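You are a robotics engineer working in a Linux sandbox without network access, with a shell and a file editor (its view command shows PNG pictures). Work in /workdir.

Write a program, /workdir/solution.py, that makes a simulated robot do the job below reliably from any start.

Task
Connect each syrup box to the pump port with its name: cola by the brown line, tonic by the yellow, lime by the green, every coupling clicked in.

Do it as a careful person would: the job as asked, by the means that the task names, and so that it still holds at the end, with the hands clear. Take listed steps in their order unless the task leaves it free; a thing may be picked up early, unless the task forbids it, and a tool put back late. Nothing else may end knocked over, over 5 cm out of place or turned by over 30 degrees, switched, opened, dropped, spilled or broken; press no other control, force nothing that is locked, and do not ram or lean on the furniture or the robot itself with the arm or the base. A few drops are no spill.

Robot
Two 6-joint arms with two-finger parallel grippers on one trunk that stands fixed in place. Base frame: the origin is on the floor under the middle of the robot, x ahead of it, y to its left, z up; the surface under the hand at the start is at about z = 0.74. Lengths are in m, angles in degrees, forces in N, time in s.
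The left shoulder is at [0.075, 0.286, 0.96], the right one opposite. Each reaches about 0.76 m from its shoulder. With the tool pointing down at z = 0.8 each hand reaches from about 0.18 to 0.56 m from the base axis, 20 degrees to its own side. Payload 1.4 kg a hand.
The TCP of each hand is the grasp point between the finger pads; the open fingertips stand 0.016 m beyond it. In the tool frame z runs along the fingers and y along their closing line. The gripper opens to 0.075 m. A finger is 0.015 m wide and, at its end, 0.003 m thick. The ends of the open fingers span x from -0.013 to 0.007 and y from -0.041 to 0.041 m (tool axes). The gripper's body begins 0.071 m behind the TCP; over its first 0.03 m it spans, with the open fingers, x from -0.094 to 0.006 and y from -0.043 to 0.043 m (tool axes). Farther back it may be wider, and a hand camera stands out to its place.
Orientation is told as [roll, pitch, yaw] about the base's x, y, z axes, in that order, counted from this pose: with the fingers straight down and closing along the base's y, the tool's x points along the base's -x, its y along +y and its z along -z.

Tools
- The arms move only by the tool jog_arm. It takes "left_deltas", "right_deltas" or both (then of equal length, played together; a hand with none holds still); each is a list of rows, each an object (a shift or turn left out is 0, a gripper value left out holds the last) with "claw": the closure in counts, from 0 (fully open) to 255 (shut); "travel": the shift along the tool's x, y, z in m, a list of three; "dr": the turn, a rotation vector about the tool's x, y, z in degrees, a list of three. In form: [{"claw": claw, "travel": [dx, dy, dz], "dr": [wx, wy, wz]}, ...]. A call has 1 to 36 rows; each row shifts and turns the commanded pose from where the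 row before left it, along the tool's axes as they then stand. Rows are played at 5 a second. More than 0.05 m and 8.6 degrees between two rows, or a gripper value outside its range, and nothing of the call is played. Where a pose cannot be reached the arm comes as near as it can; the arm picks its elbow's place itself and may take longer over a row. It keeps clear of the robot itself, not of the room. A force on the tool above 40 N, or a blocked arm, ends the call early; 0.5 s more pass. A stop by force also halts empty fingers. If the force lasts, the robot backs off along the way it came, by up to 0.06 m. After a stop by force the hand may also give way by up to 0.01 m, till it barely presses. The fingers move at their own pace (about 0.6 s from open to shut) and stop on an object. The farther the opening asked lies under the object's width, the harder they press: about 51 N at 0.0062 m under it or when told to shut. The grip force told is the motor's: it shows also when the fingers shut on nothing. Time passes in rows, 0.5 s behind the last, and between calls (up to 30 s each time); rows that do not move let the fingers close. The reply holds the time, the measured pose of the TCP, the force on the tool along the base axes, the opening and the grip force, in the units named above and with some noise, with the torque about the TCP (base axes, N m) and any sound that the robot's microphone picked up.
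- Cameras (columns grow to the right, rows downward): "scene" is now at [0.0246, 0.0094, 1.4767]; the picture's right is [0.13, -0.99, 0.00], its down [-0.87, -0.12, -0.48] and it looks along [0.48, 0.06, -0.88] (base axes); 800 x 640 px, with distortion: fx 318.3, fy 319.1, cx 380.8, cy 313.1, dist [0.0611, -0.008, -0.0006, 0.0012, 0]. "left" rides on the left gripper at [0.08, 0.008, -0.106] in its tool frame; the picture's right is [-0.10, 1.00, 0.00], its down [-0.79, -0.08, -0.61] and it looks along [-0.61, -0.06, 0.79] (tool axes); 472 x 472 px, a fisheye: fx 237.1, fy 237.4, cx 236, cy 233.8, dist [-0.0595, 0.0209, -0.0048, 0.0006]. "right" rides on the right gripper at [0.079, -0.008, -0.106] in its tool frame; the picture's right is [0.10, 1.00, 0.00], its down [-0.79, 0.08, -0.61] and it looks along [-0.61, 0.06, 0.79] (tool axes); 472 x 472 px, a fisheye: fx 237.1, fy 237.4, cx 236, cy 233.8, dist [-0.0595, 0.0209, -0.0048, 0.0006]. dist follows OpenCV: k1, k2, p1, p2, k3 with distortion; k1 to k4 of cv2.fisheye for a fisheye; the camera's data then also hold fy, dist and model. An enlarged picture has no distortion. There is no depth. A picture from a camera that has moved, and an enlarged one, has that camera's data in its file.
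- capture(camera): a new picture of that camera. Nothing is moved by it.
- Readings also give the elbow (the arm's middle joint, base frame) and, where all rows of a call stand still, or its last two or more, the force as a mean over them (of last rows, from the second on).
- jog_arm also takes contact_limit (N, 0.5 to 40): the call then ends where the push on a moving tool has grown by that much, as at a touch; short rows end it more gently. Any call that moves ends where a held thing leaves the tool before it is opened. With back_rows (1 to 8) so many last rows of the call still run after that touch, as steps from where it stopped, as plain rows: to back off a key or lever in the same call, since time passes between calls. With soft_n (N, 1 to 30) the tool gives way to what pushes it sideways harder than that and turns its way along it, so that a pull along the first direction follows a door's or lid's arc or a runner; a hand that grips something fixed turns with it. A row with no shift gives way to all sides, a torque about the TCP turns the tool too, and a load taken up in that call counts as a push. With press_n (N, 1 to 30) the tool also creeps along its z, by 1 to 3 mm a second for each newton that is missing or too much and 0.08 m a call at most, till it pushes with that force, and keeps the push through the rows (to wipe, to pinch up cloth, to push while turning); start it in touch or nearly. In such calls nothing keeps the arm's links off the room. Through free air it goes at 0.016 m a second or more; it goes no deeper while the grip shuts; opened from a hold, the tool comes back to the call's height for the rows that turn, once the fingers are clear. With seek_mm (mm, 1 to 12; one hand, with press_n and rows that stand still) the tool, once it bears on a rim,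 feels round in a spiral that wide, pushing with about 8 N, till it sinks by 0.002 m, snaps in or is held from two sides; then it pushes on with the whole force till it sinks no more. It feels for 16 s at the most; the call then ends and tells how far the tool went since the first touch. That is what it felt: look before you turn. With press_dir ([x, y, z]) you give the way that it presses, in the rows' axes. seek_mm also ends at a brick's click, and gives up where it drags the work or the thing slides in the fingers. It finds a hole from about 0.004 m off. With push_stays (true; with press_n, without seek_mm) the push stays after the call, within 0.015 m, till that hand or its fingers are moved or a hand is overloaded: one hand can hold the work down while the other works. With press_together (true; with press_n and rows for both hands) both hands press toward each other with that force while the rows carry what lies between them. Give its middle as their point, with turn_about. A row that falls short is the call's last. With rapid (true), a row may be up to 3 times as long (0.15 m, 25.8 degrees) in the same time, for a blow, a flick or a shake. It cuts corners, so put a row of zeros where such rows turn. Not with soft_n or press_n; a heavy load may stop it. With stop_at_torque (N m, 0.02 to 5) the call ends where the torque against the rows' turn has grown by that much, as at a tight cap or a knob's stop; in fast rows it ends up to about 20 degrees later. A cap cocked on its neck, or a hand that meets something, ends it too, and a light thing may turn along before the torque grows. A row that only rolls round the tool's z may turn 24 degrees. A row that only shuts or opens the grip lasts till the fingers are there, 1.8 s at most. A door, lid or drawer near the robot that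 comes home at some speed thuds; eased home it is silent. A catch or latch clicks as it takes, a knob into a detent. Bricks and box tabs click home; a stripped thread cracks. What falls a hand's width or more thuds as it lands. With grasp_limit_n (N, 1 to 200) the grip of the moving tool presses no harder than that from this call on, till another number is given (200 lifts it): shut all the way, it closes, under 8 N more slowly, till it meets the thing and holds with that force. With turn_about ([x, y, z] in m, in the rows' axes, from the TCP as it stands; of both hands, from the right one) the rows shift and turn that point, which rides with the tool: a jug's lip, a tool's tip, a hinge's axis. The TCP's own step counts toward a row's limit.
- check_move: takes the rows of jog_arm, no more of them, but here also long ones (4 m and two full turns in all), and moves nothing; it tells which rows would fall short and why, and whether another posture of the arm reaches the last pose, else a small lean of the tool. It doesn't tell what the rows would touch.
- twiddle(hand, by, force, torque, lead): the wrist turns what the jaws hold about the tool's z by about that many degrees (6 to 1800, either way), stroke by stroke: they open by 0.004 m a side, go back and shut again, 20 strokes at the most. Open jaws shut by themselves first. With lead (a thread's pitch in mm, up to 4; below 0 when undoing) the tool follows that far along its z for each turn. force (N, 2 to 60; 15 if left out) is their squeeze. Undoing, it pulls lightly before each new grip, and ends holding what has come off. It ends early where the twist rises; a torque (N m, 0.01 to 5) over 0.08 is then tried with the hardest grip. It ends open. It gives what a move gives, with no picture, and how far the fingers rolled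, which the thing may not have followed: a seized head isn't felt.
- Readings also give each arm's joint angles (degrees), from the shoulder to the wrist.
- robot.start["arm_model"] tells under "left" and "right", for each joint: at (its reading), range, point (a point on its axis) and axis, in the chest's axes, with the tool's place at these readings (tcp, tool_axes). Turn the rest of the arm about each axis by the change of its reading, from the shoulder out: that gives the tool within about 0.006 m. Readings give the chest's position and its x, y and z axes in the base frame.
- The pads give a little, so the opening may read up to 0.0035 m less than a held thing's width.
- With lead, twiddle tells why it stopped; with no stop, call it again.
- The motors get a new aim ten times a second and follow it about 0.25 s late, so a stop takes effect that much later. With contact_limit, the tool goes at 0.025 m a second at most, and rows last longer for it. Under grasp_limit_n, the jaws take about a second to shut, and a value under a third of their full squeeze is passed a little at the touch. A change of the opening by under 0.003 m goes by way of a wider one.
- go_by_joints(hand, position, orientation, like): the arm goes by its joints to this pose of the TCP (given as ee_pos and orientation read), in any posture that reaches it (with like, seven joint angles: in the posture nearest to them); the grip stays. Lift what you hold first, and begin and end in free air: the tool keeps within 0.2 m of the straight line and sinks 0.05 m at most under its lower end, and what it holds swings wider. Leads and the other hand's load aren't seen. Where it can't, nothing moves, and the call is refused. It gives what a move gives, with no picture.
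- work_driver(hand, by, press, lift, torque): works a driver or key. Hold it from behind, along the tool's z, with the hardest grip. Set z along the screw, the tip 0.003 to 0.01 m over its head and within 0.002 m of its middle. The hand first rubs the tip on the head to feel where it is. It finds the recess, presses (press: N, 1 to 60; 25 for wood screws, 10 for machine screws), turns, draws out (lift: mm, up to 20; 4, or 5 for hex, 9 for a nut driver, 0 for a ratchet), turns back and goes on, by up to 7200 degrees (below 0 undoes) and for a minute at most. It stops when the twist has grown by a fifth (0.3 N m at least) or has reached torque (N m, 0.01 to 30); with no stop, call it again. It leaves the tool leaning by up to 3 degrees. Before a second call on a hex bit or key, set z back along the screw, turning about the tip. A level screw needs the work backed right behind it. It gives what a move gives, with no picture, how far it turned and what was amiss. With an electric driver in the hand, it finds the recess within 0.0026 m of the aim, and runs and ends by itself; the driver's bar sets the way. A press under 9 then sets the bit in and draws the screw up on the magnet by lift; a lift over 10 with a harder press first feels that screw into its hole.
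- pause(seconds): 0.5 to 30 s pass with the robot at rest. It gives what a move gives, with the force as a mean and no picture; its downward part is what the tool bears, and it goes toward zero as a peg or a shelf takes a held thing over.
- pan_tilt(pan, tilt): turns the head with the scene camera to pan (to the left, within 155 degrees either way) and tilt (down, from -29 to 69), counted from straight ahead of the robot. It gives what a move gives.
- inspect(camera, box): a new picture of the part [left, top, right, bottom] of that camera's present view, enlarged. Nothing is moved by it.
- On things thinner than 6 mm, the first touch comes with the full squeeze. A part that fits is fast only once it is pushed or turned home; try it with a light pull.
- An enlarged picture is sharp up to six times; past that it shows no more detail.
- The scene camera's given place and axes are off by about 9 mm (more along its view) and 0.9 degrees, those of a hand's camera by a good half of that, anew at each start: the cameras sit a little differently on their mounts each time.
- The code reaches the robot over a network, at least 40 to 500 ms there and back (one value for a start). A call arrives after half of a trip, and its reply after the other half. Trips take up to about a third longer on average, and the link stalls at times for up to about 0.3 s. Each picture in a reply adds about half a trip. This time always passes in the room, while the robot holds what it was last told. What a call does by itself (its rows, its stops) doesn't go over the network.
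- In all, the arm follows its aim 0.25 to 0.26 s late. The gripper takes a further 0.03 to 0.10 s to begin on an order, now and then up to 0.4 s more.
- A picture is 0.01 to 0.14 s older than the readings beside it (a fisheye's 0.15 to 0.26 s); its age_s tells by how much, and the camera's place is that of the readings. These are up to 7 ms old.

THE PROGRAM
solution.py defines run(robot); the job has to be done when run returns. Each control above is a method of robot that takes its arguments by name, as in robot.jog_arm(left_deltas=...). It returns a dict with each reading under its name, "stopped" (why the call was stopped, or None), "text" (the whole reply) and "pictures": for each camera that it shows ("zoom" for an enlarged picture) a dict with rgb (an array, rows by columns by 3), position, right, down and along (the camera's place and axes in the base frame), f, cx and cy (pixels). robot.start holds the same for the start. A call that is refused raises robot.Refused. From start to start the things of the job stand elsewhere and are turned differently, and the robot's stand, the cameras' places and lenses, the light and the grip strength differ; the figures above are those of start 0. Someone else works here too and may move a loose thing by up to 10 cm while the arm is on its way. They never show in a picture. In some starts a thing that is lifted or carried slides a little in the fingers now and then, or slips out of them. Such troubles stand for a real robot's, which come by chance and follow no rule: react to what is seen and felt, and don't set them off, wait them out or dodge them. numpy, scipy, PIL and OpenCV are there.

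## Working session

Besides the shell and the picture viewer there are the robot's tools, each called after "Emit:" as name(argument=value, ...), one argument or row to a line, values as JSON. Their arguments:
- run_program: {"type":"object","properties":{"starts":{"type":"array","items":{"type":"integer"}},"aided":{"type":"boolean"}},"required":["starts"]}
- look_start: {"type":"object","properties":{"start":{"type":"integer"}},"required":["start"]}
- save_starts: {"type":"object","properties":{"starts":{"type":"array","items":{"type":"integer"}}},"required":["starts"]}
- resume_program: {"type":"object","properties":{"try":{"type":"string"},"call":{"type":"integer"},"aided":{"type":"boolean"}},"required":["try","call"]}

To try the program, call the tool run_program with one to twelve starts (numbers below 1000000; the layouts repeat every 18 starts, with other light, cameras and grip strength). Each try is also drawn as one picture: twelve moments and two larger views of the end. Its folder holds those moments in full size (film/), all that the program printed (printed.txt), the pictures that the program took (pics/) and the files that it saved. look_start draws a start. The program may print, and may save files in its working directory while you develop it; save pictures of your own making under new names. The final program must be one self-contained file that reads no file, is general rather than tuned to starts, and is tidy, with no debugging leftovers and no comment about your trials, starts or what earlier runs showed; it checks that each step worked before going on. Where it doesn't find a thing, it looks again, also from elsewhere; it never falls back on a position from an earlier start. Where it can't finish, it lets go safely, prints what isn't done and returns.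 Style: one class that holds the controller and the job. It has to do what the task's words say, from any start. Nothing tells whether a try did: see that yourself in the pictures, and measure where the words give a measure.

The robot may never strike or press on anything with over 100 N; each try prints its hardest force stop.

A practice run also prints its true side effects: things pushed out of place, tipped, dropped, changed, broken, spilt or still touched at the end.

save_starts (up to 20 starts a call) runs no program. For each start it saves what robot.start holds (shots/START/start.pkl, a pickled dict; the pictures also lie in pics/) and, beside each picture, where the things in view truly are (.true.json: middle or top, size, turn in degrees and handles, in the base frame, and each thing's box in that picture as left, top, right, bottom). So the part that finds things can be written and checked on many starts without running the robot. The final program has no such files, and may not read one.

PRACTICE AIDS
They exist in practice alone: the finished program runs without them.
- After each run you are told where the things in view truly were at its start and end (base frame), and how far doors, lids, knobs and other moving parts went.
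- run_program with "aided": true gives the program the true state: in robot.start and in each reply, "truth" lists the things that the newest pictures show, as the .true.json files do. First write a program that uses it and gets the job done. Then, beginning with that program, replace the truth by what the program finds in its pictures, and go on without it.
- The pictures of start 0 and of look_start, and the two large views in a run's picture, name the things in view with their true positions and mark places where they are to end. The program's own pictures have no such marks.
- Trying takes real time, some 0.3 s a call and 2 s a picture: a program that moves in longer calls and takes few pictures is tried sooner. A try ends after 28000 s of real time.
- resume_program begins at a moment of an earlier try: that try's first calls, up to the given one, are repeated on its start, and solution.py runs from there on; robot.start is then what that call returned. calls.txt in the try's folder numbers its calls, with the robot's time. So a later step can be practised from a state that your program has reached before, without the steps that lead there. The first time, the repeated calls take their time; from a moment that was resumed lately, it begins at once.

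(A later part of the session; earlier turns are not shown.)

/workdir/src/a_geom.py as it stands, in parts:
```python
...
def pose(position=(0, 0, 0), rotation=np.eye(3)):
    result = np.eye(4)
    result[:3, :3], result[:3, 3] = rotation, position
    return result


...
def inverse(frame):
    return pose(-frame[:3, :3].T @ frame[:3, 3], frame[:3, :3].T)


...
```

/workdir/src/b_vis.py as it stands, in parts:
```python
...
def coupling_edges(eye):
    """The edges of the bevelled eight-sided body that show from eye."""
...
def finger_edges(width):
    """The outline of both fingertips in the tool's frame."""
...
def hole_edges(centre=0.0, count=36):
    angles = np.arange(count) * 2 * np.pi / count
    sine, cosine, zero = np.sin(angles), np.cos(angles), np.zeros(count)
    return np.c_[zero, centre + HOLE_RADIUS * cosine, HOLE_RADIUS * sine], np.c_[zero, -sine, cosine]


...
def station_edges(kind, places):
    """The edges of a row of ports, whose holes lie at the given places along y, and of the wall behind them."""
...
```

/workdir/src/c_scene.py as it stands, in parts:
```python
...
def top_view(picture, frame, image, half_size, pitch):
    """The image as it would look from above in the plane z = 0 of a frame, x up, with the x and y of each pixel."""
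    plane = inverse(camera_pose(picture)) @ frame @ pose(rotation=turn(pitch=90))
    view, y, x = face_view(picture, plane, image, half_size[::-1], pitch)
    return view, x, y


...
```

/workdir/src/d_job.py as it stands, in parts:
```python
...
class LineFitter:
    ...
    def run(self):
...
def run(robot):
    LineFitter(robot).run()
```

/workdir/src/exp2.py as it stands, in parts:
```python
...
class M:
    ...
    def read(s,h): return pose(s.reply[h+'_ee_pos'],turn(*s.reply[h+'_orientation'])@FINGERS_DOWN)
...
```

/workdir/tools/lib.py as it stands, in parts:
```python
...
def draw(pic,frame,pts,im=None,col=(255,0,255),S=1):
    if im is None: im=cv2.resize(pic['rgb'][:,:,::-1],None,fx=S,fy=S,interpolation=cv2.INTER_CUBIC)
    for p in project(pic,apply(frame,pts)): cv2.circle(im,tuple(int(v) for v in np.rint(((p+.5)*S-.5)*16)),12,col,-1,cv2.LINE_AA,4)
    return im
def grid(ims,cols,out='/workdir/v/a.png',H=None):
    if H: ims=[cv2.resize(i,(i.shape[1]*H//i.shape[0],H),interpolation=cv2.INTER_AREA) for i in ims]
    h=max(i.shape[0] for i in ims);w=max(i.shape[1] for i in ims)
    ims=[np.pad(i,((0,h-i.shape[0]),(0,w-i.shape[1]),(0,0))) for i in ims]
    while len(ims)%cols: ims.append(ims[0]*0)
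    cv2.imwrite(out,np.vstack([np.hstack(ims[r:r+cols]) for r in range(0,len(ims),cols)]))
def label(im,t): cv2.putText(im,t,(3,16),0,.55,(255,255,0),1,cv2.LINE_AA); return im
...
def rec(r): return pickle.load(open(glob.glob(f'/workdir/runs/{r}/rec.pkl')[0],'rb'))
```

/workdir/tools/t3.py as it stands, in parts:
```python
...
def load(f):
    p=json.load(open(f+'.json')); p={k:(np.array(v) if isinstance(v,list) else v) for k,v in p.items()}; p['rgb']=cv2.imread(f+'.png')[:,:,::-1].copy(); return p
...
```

Emit:
run_program(
  starts=[0,13],
)

```text
start 0: the program ran to its end; ended at 363 s after 189 calls; force stops 0; side effects: none; picture: runs/012_start0/film.png
truly, at the start (base frame, m): green line middle [0.434, -0.007, 0.744]; green coupling middle [0.421, 0.259, 0.749], turned 180.0 degrees; green coupling middle [0.446, -0.272, 0.749], turned 180.0 degrees; brown line middle [0.39, 0.006, 0.744]; brown coupling middle [0.381, 0.272, 0.749], turned 179.0 degrees; brown coupling middle [0.399, -0.26, 0.749], turned 179.0 degrees; yellow line middle [0.307, 0.01, 0.744]; yellow coupling middle [0.301, 0.276, 0.749], turned 178.0 degrees; yellow coupling middle [0.313, -0.256, 0.749], turned 179.0 degrees; syrup pump unit middle [0.556, -0.141, 0.794], turned -89.0 degrees; lime syrup box middle [0.571, 0.05, 0.786], turned -90.0 degrees; tonic syrup box middle [0.571, 0.155, 0.786], turned -90.0 degrees; teal takeaway box inner wall middle [0.405, 0.379, 0.741], turned to 0.0 degrees (shut 90.0, open 0.0); cola syrup box middle [0.571, 0.26, 0.786], turned -90.0 degrees; small purple bottle middle [0.35, -0.615, 0.802], turned 5.0 degrees; small green bottle middle [0.265, -0.615, 0.802], turned -14.0 degrees
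truly, at the end (base frame, m): green line middle [0.342, -0.038, 0.76]; green coupling middle [0.477, 0.05, 0.782], turned -150.0 degrees; green coupling middle [0.477, -0.141, 0.782], turned 141.0 degrees; brown line middle [0.359, 0.097, 0.766]; brown coupling middle [0.477, 0.26, 0.782], turned -150.0 degrees; brown coupling middle [0.476, -0.061, 0.782], turned -94.0 degrees; yellow line middle [0.281, -0.085, 0.752]; yellow coupling middle [0.199, 0.152, 0.749], turned 0.0 degrees; yellow coupling middle [0.477, -0.22, 0.782], turned 126.0 degrees; teal takeaway box left front ear middle [0.307, 0.423, 0.741], turned to 0.0 degrees (shut 90.0, open 0.0); teal takeaway box left side middle [0.307, 0.528, 0.741], turned to 0.0 degrees (shut 90.0, open 0.0); teal takeaway box front wall middle [0.405, 0.424, 0.741], turned to -0.0 degrees (shut 90.0, open 0.0); small green bottle middle [0.265, -0.615, 0.802], turned -14.0 degrees; teal takeaway box wall top middle [0.405, 0.401, 0.741], turned to 0.0 degrees (shut 90.0, open 0.0); teal takeaway box middle [0.405, 0.528, 0.741], turned 0.0 degrees; teal takeaway box inner wall middle [0.405, 0.379, 0.741], turned to 0.0 degrees (shut 90.0, open 0.0)
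truly, parts that move: teal takeaway box inner wall turns from 90 (shut) to 0 (open) degrees: 0 at the start, 0 to 0 on the way, 0 at the end; teal takeaway box left front ear turns from 90 (shut) to 0 (open) degrees: 0 at the start, 0 to 0 on the way, 0 at the end; teal takeaway box left side turns from 90 (shut) to 0 (open) degrees: 0 at the start, 0 to 0 on the way, 0 at the end; teal takeaway box front wall turns from 90 (shut) to 0 (open) degrees: -0 at the start, -0 to -0 on the way, -0 at the end; teal takeaway box wall top turns from 90 (shut) to 0 (open) degrees: 0 at the start, 0 to 0 on the way, 0 at the end; teal takeaway box left back ear turns from 90 (shut) to 0 (open) degrees: 0 at the start, 0 to 0 on the way, 0 at the end; teal takeaway box right front ear turns from 90 (shut) to 0 (open) degrees: 0 at the start, 0 to 0 on the way, 0 at the end
TONIC box: stopped in row 12 (left hand): the arm was blocked (arm near the robot's body); the commanded pose is now the measured one
TONIC box: a pose was out of reach
TONIC box: a pose was out of reach
TONIC box: a pose was out of reach
TONIC box: a pose was out of reach
TONIC box: a pose was out of reach
COLA box: the fingers did not get round the coupling
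Not done: the yellow line is not connected to the TONIC box port.
attempts 12 plugged 5 t 362.4

start 13: the program ran to its end; ended at 128 s after 72 calls; force stops 0; side effects: none; picture: runs/012_start13/film.png
truly, at the start (base frame, m): green line middle [0.478, 0.012, 0.744]; green coupling middle [0.488, 0.278, 0.749], turned 175.0 degrees; green coupling middle [0.469, -0.254, 0.749], turned 175.0 degrees; brown line middle [0.427, 0.014, 0.744]; brown coupling middle [0.432, 0.28, 0.749], turned 176.0 degrees; brown coupling middle [0.423, -0.252, 0.749], turned 176.0 degrees; yellow line middle [0.359, 0.005, 0.744]; yellow coupling middle [0.373, 0.27, 0.749], turned 174.0 degrees; yellow coupling middle [0.345, -0.261, 0.749], turned 174.0 degrees; syrup pump unit middle [0.6, -0.161, 0.794], turned -95.0 degrees; lime syrup box middle [0.621, 0.05, 0.786], turned -90.0 degrees; teal takeaway box left front ear middle [0.357, 0.423, 0.741], turned to 0.0 degrees (shut 90.0, open 0.0); tonic syrup box middle [0.621, 0.155, 0.786], turned -90.0 degrees; teal takeaway box inner wall middle [0.455, 0.379, 0.741], turned to 0.0 degrees (shut 90.0, open 0.0); teal takeaway box wall top middle [0.455, 0.401, 0.741], turned to 0.0 degrees (shut 90.0, open 0.0)
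truly, at the end (base frame, m): green line middle [0.408, 0.023, 0.751]; green coupling middle [0.496, 0.248, 0.749], turned 138.0 degrees; green coupling middle [0.512, -0.149, 0.781], turned -177.0 degrees; brown line middle [0.4, 0.097, 0.754]; brown coupling middle [0.458, 0.334, 0.749], turned -20.0 degrees; brown coupling middle [0.522, -0.07, 0.782], turned -147.0 degrees; yellow line middle [0.343, 0.022, 0.744]; yellow coupling middle [0.37, 0.285, 0.749], turned 161.0 degrees; yellow coupling middle [0.346, -0.244, 0.749], turned 177.0 degrees; teal takeaway box left front ear middle [0.357, 0.423, 0.741], turned to 0.0 degrees (shut 90.0, open 0.0); teal takeaway box left side middle [0.357, 0.528, 0.741], turned to 0.0 degrees (shut 90.0, open 0.0); syrup pump unit middle [0.607, -0.16, 0.794], turned -97.0 degrees; teal takeaway box left back ear middle [0.357, 0.631, 0.741], turned to 0.0 degrees (shut 90.0, open 0.0); teal takeaway box front wall middle [0.455, 0.424, 0.741], turned to -0.0 degrees (shut 90.0, open 0.0); teal takeaway box middle [0.455, 0.528, 0.741], turned 0.0 degrees; teal takeaway box wall top middle [0.455, 0.401, 0.741], turned to 0.0 degrees (shut 90.0, open 0.0)
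truly, parts that move: teal takeaway box left front ear turns from 90 (shut) to 0 (open) degrees: 0 at the start, 0 to 0 on the way, 0 at the end; teal takeaway box inner wall turns from 90 (shut) to 0 (open) degrees: 0 at the start, 0 to 0 on the way, 0 at the end; teal takeaway box wall top turns from 90 (shut) to 0 (open) degrees: 0 at the start, 0 to 0 on the way, 0 at the end; teal takeaway box left side turns from 90 (shut) to 0 (open) degrees: 0 at the start, 0 to 0 on the way, 0 at the end; teal takeaway box left back ear turns from 90 (shut) to 0 (open) degrees: 0 at the start, 0 to 0 on the way, 0 at the end; teal takeaway box front wall turns from 90 (shut) to 0 (open) degrees: -0 at the start, -0 to -0 on the way, -0 at the end
TONIC pump: a pose was out of reach
on.py", line 1018, in clear_away
    self.let_go()
    ~~~~~~~~~~~^^
  File "solution.py", line 875, in let_go
    self.play([pose([0, 0, 0.04]) @ self.arm.aim @ pose([0, 0, -0.02])], step=0.02, rest=0)
    ~~~~~~~~~^^^^^^^^^^^^^^^^^^^^^^^^^^^^^^^^^^^^^^^^^^^^^^^^^^^^^^^^^^^^^^^^^^^^^^^^^^^^^^
  File "solution.py", line 1074, in play
    try: return super().play(poses, width, step, rest)
                ~~~~~~~~~~~~^^^^^^^^^^^^^^^^^^^^^^^^^^
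  File "solution.py", line 702, in play
    raise Setback(self.reply["stopped"] or "a pose was out of reach")
<run_path>.Setback: a pose was out of reach

attempts 3 plugged 2 t 127.5
```

```bash
cd /workdir; cut -c1-260 runs/012_start0/log.txt | head -150
```

```text
  #0 find_ports [(0.91, 'box', 'COLA', [0.487, 0.266]), (0.91, 'box', 'TONIC', [0.485, 0.161]), (0.92, 'box', 'LIME', [0.484, 0.056])] 1.8s
  #1 find_ports [(0.92, 'box', 'LIME', [0.484, 0.055]), (0.94, 'pump', 'TONIC', [0.467, -0.215]), (0.9, 'pump', 'LIME', [0.467, -0.136]), (0.91, 'pump', 'COLA', [0.466, -0.056])] 1.8s
== ('pump', 'COLA') t 6.2
  #2 find_couplings [(0.98, [0.39, -0.25], -90), (0.97, [0.378, 0.28], 89), (0.23, [0.381, 0.232], -72)] 0.2s
  grip choice right rpy [  0. -30.   0.] w 0.034 True clutter 0.04 margin 8 1.1s
  #3 find_fingers (array([-1. , -3.8,  3.3, -0. , -0.1,  0. ]), array([0.62, 0.68])) 0.4s
  #4 find_lying_coupling (0.035, array([ 9. , 10.2, -5.7,  1.1,  0.6,  2.1]), array([0.51, 0.92], dtype=float32)) 1.6s
    reach err [1.1 0.8 0.3] t 24.2
  #5 find_lying_coupling (0.008, array([ 1.6, -0.8,  1.1,  0.2, -0.1,  0.3]), array([0.49, 0.81])) 0.5s
    reach err [-2.1  0.2  0.7] t 26.6
  #6 find_lying_coupling (0.008, array([ 0.3, -0.3,  0.2,  0.3,  0.2, -0.1]), array([0.46, 0.77])) 0.5s
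  grip 0.0165 50.7
  #7 find_held_coupling (0.004, array([-1. , -0.2,  0.8,  0.7,  0.2,  1.4]), array([0.55, 0.8 ])) 0.5s
  #8 find_station (array([-7.4, 13.3, 10.8,  2.2, -1.1,  2.3]), array([0.68, 0.93, 0.65], dtype=float32)) 1.6s
    reach err [ 0.5 -1.6 -2.4] t 38.9
  #9 find_station (array([-0.1, -1.4, -2.3, -0.3,  0.2, -0.3]), array([0.69, 0.85, 0.57], dtype=float32)) 1.5s
    reach err [-0.7  0.1  0.1] t 42.6
  #10 find_held_coupling (0.004, array([ 0.5,  0.5,  0.7,  0. , -0. , -0.2]), array([0.57, 0.85])) 0.4s
  #11 find_hole (array([ 6.2, -3.5, -0.3]), array([0.78, 1.  ], dtype=float32)) 0.1s
    reach err [-0.8  0.   1.2] t 45.8
    bear 4 tip [ 3.9 -0.9  2.7] [ 0.1 -0.5 -0. ] 
    bear 8 tip [10.5 -2.   1.7] [ 0.4 -1.2 -0.5] 
   ! 53.7 ['heard: snap']
    bear 24 tip [31.9  5.1  2.2] [ 2.  -3.4 -0.7] SNAP
    bear 0 tip [30.6  5.7  0.3] [ 1.6 -0.9 -0.4] 
    bear -6 tip [26.4  9.  -0.6] [ 1.6 -0.2  0.2] 
    bear 0 tip [30.4  6.   0.7] [ 1.7 -0.9 -0.4] 
== ('pump', 'LIME') t 65.5
  #12 find_couplings [(1.0, [0.418, 0.266], 89), (0.99, [0.436, -0.262], -90), (0.21, [0.418, 0.221], -96)] 0.4s
  grip choice right rpy [  0. -22.   0.] w 0.034 True clutter 0.03 margin 17 1.5s
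  #13 find_lying_coupling (0.035, array([ 8.1, 13.3, -4.8,  1.3, -0.1,  3.2]), array([0.49, 0.94], dtype=float32)) 1.6s
    reach err [-1.1 -1.2 -1.2] t 76.0
  #14 find_lying_coupling (0.008, array([ 3.8, -1.7,  0.7,  0.4,  0.2,  0. ]), array([0.45, 0.88])) 0.4s
    reach err [-1.4 -0.9  0.6] t 78.5
  #15 find_lying_coupling (0.008, array([ 0.2, -0.5,  0.1,  0.4,  0.3, -0. ]), array([0.51, 0.82])) 0.5s
  grip 0.0165 50.9
  #16 find_held_coupling (0.004, array([-1.5, -0.1,  1.3,  0.1, -0.2,  0.6]), array([0.56, 0.85])) 0.5s
  #17 find_station (array([ 3.8, 18.7,  8.7,  1.2, -1.7, -2.2]), array([0.65, 0.82, 0.56], dtype=float32)) 1.6s
    reach err [ 1.7 -2.5 -1.1] t 90.9
  #18 find_station (array([-0.4, -1.8, -2.4,  0.1,  0.3,  0.1]), array([0.74, 0.78, 0.49], dtype=float32)) 1.6s
    reach err [2.1 1.2 1.7] t 94.7
  #19 find_held_coupling (0.004, array([ 0.4,  0. , -0.1,  0. , -0. ,  0. ]), array([0.54, 0.87])) 0.4s
  #20 find_hole (array([ 4. , -2.7, -1.3]), array([0.75, 1.  ], dtype=float32)) 0.1s
    reach err [-1.2  0.5  0.5] t 97.6
    bear 4 tip [ 4.9 -0.7  2.3] [-0.  -0.4 -0.1] 
    bear 8 tip [11.4 -2.   1.2] [ 0.1 -1.  -0.4] 
   ! 106.0 ['heard: snap']
    bear 24 tip [17.6 -2.1  0.5] [-0.3 -0.3 -0.2] SNAP
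    bear 0 tip [15.4 -0.6 -0. ] [-0.2  0.1  0. ] 
    bear -6 tip [11.5  2.1 -1. ] [-0.1  0.7  0.4] 
    bear 0 tip [14.7  1.2  0.2] [-0.2 -0.1  0.2] 
== ('pump', 'TONIC') t 117.6
  #21 find_couplings [(1.01, [0.297, 0.286], 84), (1.01, [0.304, -0.245], -90), (0.54, [0.607, 0.401], 12)] 0.7s
  grip choice right rpy [ -0. -30.   8.] w 0.037 True clutter 0.00 margin 10 1.4s
  #22 find_lying_coupling (0.035, array([ 6.5,  9.3, -5.8,  1.1,  0.5,  1.3]), array([0.49, 0.89], dtype=float32)) 1.7s
    reach err [ 0.3  0.7 -2.2] t 128.2
  #23 find_lying_coupling (0.008, array([ 2.9, -0.7,  1.3,  0.1,  0.3, -0.1]), array([0.39, 0.83])) 0.4s
    reach err [-4.  -1.5  0.7] t 130.6
  #24 find_lying_coupling (0.008, array([-0.2,  0.3,  0.6, -0.1,  0.3,  0.1]), array([0.46, 0.8 ])) 0.4s
    reach err [-3.8 -1.3  0.5] t 132.9
  #25 find_lying_coupling (0.008, array([-0. ,  0.5,  0.5,  0.3,  0.1, -0.2]), array([0.49, 0.83])) 0.5s
    reach err [-4.3 -1.3  0.3] t 135.2
  #26 find_lying_coupling (0.008, array([-0. , -0.1,  0.1,  0.2,  0. , -0. ]), array([0.48, 0.77])) 0.3s
  grip 0.017 50.8
  #27 find_held_coupling (0.004, array([ 2.7,  0.5, -0.7,  0.6,  3.3, -0.1]), array([0.58, 0.78])) 0.5s
  #28 find_station (array([-31.1, -14.2,  11.6,   2.2,   3. ,  -0.3]), array([0.4 , 0.43, 0.26], dtype=float32)) 1.5s
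  #29 find_station (array([12.4, 10.1,  7.4,  0.9,  0.1, -2.1]), array([0.49, 0.78, 0.49], dtype=float32)) 1.6s
  #30 find_station (array([ 9.4,  9.5,  9.4,  1.3, -1.6, -0.8]), array([0.63, 0.81, 0.52], dtype=float32)) 1.6s
    reach err [ 0.1 -1.8  1.3] t 154.0
  #31 find_station (array([-4.7, -0. , -0.7, -0.4, -0. , -1. ]), array([0.72, 0.7 , 0.45], dtype=float32)) 1.6s
    reach err [ 0.3 -0.2 -0.5] t 157.8
  #32 find_held_coupling (0.004, array([-1.2, -0.5,  1.5, -0.5, -3.5, -0.5]), array([0.54, 0.85])) 0.4s
  #33 find_hole (array([ 3.2, -0.3, -0.2]), array([0.78, 1.  ], dtype=float32)) 0.1s
    reach err [0.6 1.2 0.1] t 160.8
    bear 4 tip [ 4.9 -0.1  1.3] [ 0.2 -0.2 -0. ] 
    bear 8 tip [ 8.7 -1.5  0.6] [-0.  -0.7 -0.2] 
   ! 169.3 ['heard: snap']
    bear 24 tip [25.  -6.5  0.5] [-0.6 -2.3 -0.6] SNAP
    bear 0 tip [23.1 -4.2 -0.8] [-0.8 -0.7 -0.4] 
    bear -6 tip [20.5 -3.6 -2.3] [-0.8 -0.1 -0.3] 
    bear 0 tip [23.3 -3.9 -0.6] [-0.8 -0.7 -0.4] 
== ('box', 'LIME') t 181.1
  #34 find_couplings [(0.94, [0.433, 0.265], 48), (0.2, [0.303, 0.056], 114), (0.2, [0.405, 0.232], -138)] 0.3s
  grip choice left rpy [  0. -30.   0.] w 0.034 True clutter 0.00 margin 55 1.4s
  #35 find_fingers (array([-2.7,  1.5, -2.3,  0. , -0.1, -0. ]), array([0.74, 0.6 ])) 0.4s
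  #36 find_lying_coupling (0.035, array([  0.5, -12.5,  -4.7,  -1.1,  -0.9,   4.6]), array([0.43, 0.87], dtype=float32)) 1.4s
    reach err [ 1.   0.3 -0.5] t 193.7
  #37 find_lying_coupling (0.008, array([-2.7,  0.1,  0.5, -0.2,  0.2, -0.5]), array([0.49, 0.91])) 0.4s
    reach err [-2.2  1.6  1.5] t 196.2
  #38 find_lying_coupling (0.008, array([-0.1,  0.7,  0.6,  0.3,  0.1, -0. ]), array([0.57, 0.89])) 0.4s
  grip 0.0166 50.8
  #39 find_held_coupling (0.004, array([-1.6, -0.2,  0.2, -0.4,  0.5, -1. ]), array([0.53, 0.84])) 0.4s
  #40 find_station (array([-2.6, -2.7,  5.6, -2.3,  1.6,  2.8]), array([0.67, 0.76, 0.52], dtype=float32)) 1.7s
    reach err [ 1.5  2.5 -3.6] t 207.7
  #41 find_station (array([-0.9,  4.7,  0.1, -0.2,  0. , -0. ]), array([0.73, 0.8 , 0.44], dtype=float32)) 1.6s
    reach err [0.2 1.6 0.3] t 211.5
  #42 find_held_coupling (0.004, array([-0.1, -0. , -0.1,  0.2, -0.1,  0.2]), array([0.51, 0.86])) 0.5s
  #43 find_hole (array([ 5.9, -0.7, -1.8]), array([0.75, 1.  ], dtype=float32)) 0.1s
    reach err [-2.   0.5  0.8] t 214.4
    bear 4 tip [2.7 0.5 1. ] [-0.2 -0.1  0.1] 
    bear 8 tip [8.7 0.9 1.9] [-0.5 -0.8  0.5] 
   ! 222.1 ['heard: snap']
    bear 24 tip [15.3 -0.3  1.3] [-0.  -0.2  0. ] SNAP
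    bear 0 tip [13.5 -1.1  0.8] [-0.   0.1 -0.3] 
    bear -6 tip [ 8.8 -4.2 -0.1] [-0.1  0.6 -0.6] 
    bear 0 tip [12.7 -2.1  1.1] [-0.2 -0.1 -0.2] 
== ('box', 'TONIC') t 233.6
  #44 find_couplings [(1.0, [0.205, 0.161], 89), (0.54, [0.607, 0.4], 6), (0.42, [0.6, 0.487], 12)] 0.4s
  grip choice left rpy [ -0. -15. -24.] w 0.045 True clutter 0.08 margin 6 1.3s
   ! 238.9 ["stopped in row 12 (left hand): the arm was blocked (arm near the robot's body); the commanded pose is now the measured one"]
  SETBACK stopped in row 12 (left hand): the arm was blocked (arm near the robot's body); the commanded pose is now the measured one t 238.9
== ('box', 'TONIC') t 242.1
  #45 find_couplings [(1.0, [0.205, 0.161], 89), (0.54, [0.607, 0.4], 6), (0.43, [0.601, 0.487], 6)] 0.5s
  grip choice left rpy [ -0. -15. -24.] w 0.045 True clutter 0.07 margin 6 1.5s
   ! 247.5 ["left hand out of reach, approached as far as the arm can: row 11 (row 11: the arm would meet the robot's body; short by 0.013 m and 0.0 degrees)"]
  SETBACK a pose was out of reach t 247.5
== ('box', 'TONIC') t 250.9
  #46 find_couplings [(1.0, [0.205, 0.161], 89), (0.54, [0.607, 0.4], 6), (0.43, [0.6, 0.487], 6)] 0.6s
  grip choice left rpy [ -0. -15. -24.] w 0.045 True clutter 0.08 margin 6 1.7s
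   ! 256.8 ["left hand out of reach, approached as far as the arm can: row 11 (row 11: the arm would meet the robot's body; short by 0.016 m and 0.0 degrees)"]
  SETBACK a pose was out of reach t 256.8
== ('box', 'TONIC') t 260.0
  #47 find_couplings [(1.0, [0.205, 0.161], 89), (0.54, [0.607, 0.4], 6), (0.42, [0.6, 0.487], 12)] 0.6s
  grip choice left rpy [ -0. -15. -24.] w 0.045 True clutter 0.07 margin 6 1.6s
   ! 265.6 ["left hand out of reach, approached as far as the arm can: row 11 (row 11: the arm would meet the robot's body; short by 0.013 m and 0.0 degrees)"]
  SETBACK a pose was out of reach t 265.6
== ('box', 'TONIC') t 269.0
  #48 find_couplings [(1.0, [0.205, 0.161], 89), (0.53, [0.607, 0.4], 6), (0.42, [0.6, 0.487], 6)] 0.6s
  grip choice left rpy [ -0. -15. -24.] w 0.045 True clutter 0.08 margin 6 1.6s
   ! 274.6 ["left hand out of reach, approached as far as the arm can: row 11 (row 11: the arm would meet the robot's body; short by 0.014 m and 0.0 degrees)"]
  SETBACK a pose was out of reach t 274.6
== ('box', 'TONIC') t 278.1
  #49 find_couplings [(1.0, [0.205, 0.161], 89), (0.53, [0.607, 0.4], 6), (0.42, [0.6, 0.487], 12)] 0.5s
  grip choice left rpy [ -0. -15. -24.] w 0.045 True clutter 0.08 margin 6 1.6s
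   ! 283.7 ["left hand out of reach, approached as far as the arm can: row 11 (row 11: the arm would meet the robot's body; short by 0.01 m and 0.0 degrees)"]
  SETBACK a pose was out of reach t 283.7
== ('box', 'COLA') t 287.1
  #50 find_couplings [(1.0, [0.265, 0.28], 66), (0.21, [0.247, 0.239], -120), (0.19, [0.226, 0.034], -41)] 0.3s
  grip choice left rpy [  0. -30.   0.] w 0.034 True clutter 0.01 margin 22 1.0s
  #51 find_lying_coupling (0.035, array([ -4.8, -12.2,  -4.7,  -1.9,  -0.6,   2.8]), array([0.49, 0.91], dtype=float32)) 1.7s
    reach err [-2.8  1.3 -2.7] t 296.3
  #52 find_lying_coupling (0.008, array([-0.8,  2.5,  0.5,  0.6,  0.3,  0. ]), array([0.6 , 0.91])) 0.5s
    reach err [-6.7  2.4  2.1] t 298.7
  #53 find_lying_coupling (0.008, array([ 1. , -0.1,  0.4, -0.4,  0.1, -0. ]), array([0.59, 0.88])) 0.4s
    reach err [-6.8  2.9  1.3] t 300.9
  #54 find_lying_coupling (0.008, array([0.3, 0.4, 0.4, 0.1, 0.2, 0.1]), array([0.59, 0.82])) 0.4s
    reach err [-6.3  2.5  1. ] t 302.9
  #55 find_lying_coupling (0.008, array([ 1. , -0.2, -0.3, -0.3, -0.2,  0.2]), array([0.54, 0.82])) 0.4s
  SETBACK the fingers did not get round the coupling t 302.9
== ('box', 'COLA') t 307.4
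```

View /workdir/runs/012_start0/film.png

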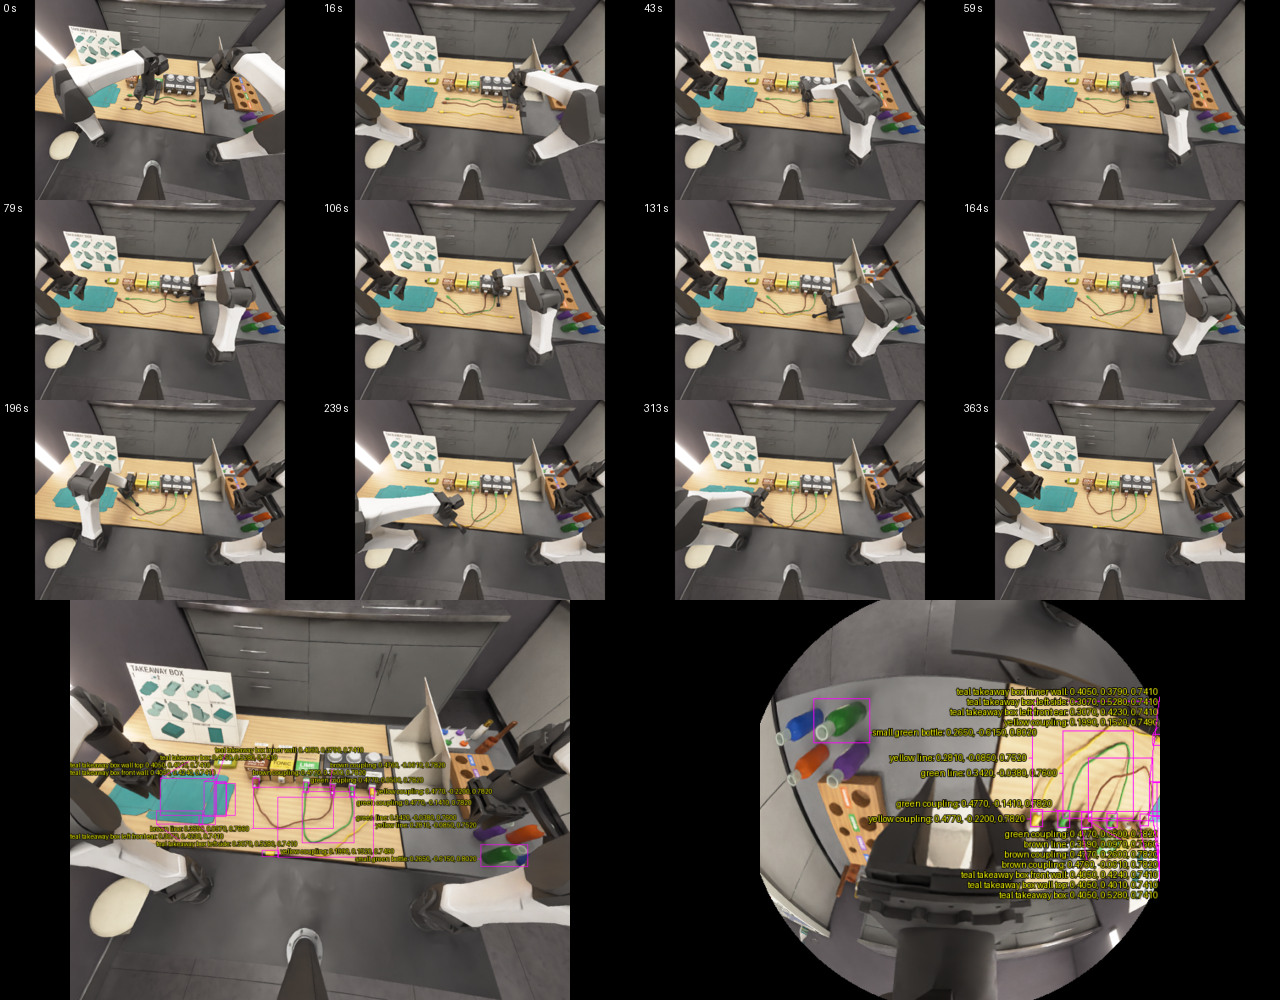

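```bash
cd /workdir; cat >> tools/lib.py <<'EOF'
def unpack(a):
    return {**a,'rgb':cv2.imdecode(a['rgb'],1)} if isinstance(a,dict) and a.get('packed') else a
def recs(r):
    R=pickle.load(open(glob.glob(f'/workdir/runs/{r}/rec.pkl')[0],'rb'))
    for x in R: x['args']=[unpack(a) for a in x['args']]
    return R
def topdown(pic,pitch=.002):
    v=top_view(pic,pose([.38,.04,.745]),pic['rgb'][:,:,::-1].copy(),(.26,.46),pitch)[0]
    for x in (.2,.3,.4,.5): cv2.line(v,(0,int((.64-x)/pitch)),(8,int((.64-x)/pitch)),(255,0,255))
    return v
EOF
cat > tools/ov.py <<'EOF'
# ov.py run[:i,j] ... : overview pictures seen from above
exec(open('/workdir/tools/lib.py').read())
ims=[]
for a in sys.argv[2:]:
    r,_,sel=a.partition(':'); R=[(i,x) for i,x in enumerate(recs(r)) if x['fn']=='find_couplings']
    if sel: R=[R[k] for k in eval('['+sel+']')]
    ims+=[label(topdown(x['args'][0]),f"{r} #{i} {x['key'][0]} {x['key'][1]}") for i,x in R]
grid(ims,int(sys.argv[1]))
EOF
python3 tools/ov.py 3 012_start0:0,1,2,3,4,-1 012_start13; grep -n -A12 "'TONIC') t" runs/012_start13/log.txt | cut -c1-260; grep -E "bear 24|choice" runs/012_start13/log.txt
```

```text
52:== ('pump', 'TONIC') t 107.8
53-  #21 find_couplings [(0.98, [0.331, -0.284], -96), (0.98, [0.358, 0.263], 78), (0.41, [0.642, 0.472], 12)] 0.8s
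54-  grip choice right rpy [  0. -30.   0.] w 0.034 True clutter 0.05 margin 6 1.3s
55-  #22 find_lying_coupling (0.035, array([-17.4,   6.9,  -6.8,  -2. ,  -2. ,   5.1]), array([0.34, 0.55], dtype=float32)) 1.4s
56-    reach err [6.2 1.7 0.7] t 117.9
57-  #23 find_lying_coupling (0.008, array([-1.4,  3.2,  5.7, -0.9, -2.9, -0.3]), array([0.4 , 0.88])) 0.4s
58-    reach err [0.7 0.2 1.7] t 119.9
59-  #24 find_lying_coupling (0.008, array([-1.1,  1.3,  1.9, -0.1,  0.1,  0.1]), array([0.46, 0.86])) 0.5s
60-  grip 0.0166 52.0
61-   ! 123.8 ['right hand out of reach, approached as far as the arm can: row 3 (row 3: joint 6 at its end (1 is at the shoulder); short by 0.012 m and 1.0 degrees)']
62-  SETBACK a pose was out of reach t 123.8
63-  lay [ 0.345 -0.265  0.749] -90.88711110094275
64-   ! 124.7 ['right hand out of reach, approached as far as the arm can: row 1 (row 1: joint 6 at its end (1 is at the shoulder); short by 0.021 m and 0.0 degrees)']
  grip choice right rpy [ -0. -30.   8.] w 0.037 True clutter 0.02 margin 23 1.2s
    bear 24 tip [25.1  4.   1.1] [ 1.2 -1.8 -0.6] SNAP
  grip choice right rpy [  0. -30.   0.] w 0.034 True clutter 0.05 margin 16 1.4s
    bear 24 tip [15.6 -0.4  0.9] [ 0.  -0.2 -0.1] SNAP
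  grip choice right rpy [  0. -30.   0.] w 0.034 True clutter 0.05 margin 6 1.3s
```

View /workdir/v/a.png

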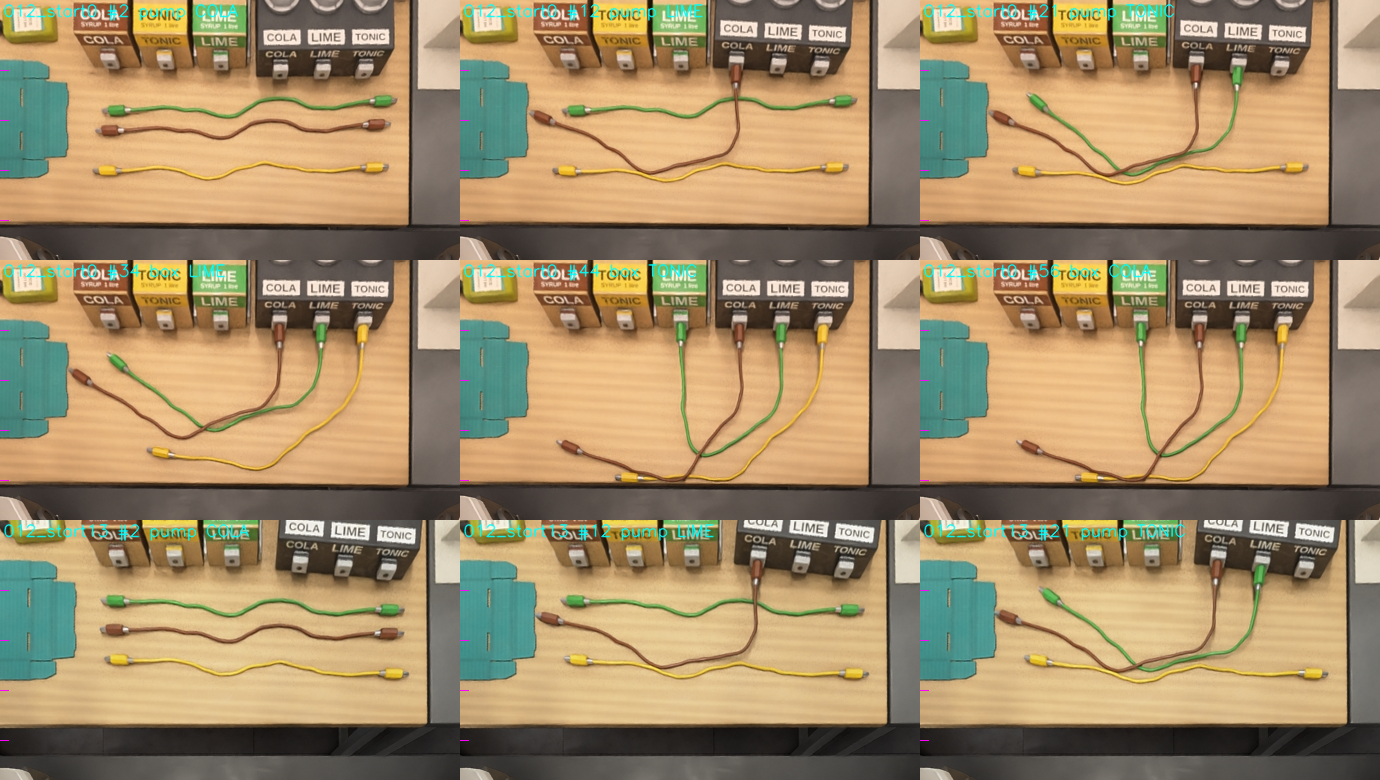

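```bash
cd /workdir; cat > tools/sh.py <<'EOF'
# sh.py cols size run:i,j ... : recorded pictures with the fitted model
exec(open('/workdir/tools/lib.py').read())
ims=[]
for a in sys.argv[3:]:
    r,_,sel=a.partition(':'); R=recs(r)
    for i in eval('['+sel+']'):
        x=R[i]; pic=x['args'][0]; o=x['out']; fn=x['fn']
        if fn=='find_station': im=draw(pic,o[0],station_edges(*x['args'][1:3])[0]); im[x['args'][4]==0]//=2
        elif fn=='find_hole': im=draw(pic,o[0],hole_edges()[0]); im[x['args'][3]==0]//=2
        elif fn.endswith('_coupling'): im=draw(pic,o[0],coupling_edges(inverse(o[0])[:3,3])[0])
        elif fn=='find_fingers': im=draw(pic,o[0],finger_edges(x['args'][2])[0])
        else: im=pic['rgb'][:,:,::-1].copy()
        ims.append(label(im,f'{r} #{i}'))
grid(ims,int(sys.argv[1]),H=int(sys.argv[2]))
EOF
python3 tools/sh.py 4 400 012_start0:8,17,28,29,30,40,24,53
```

```text
(no output)
```

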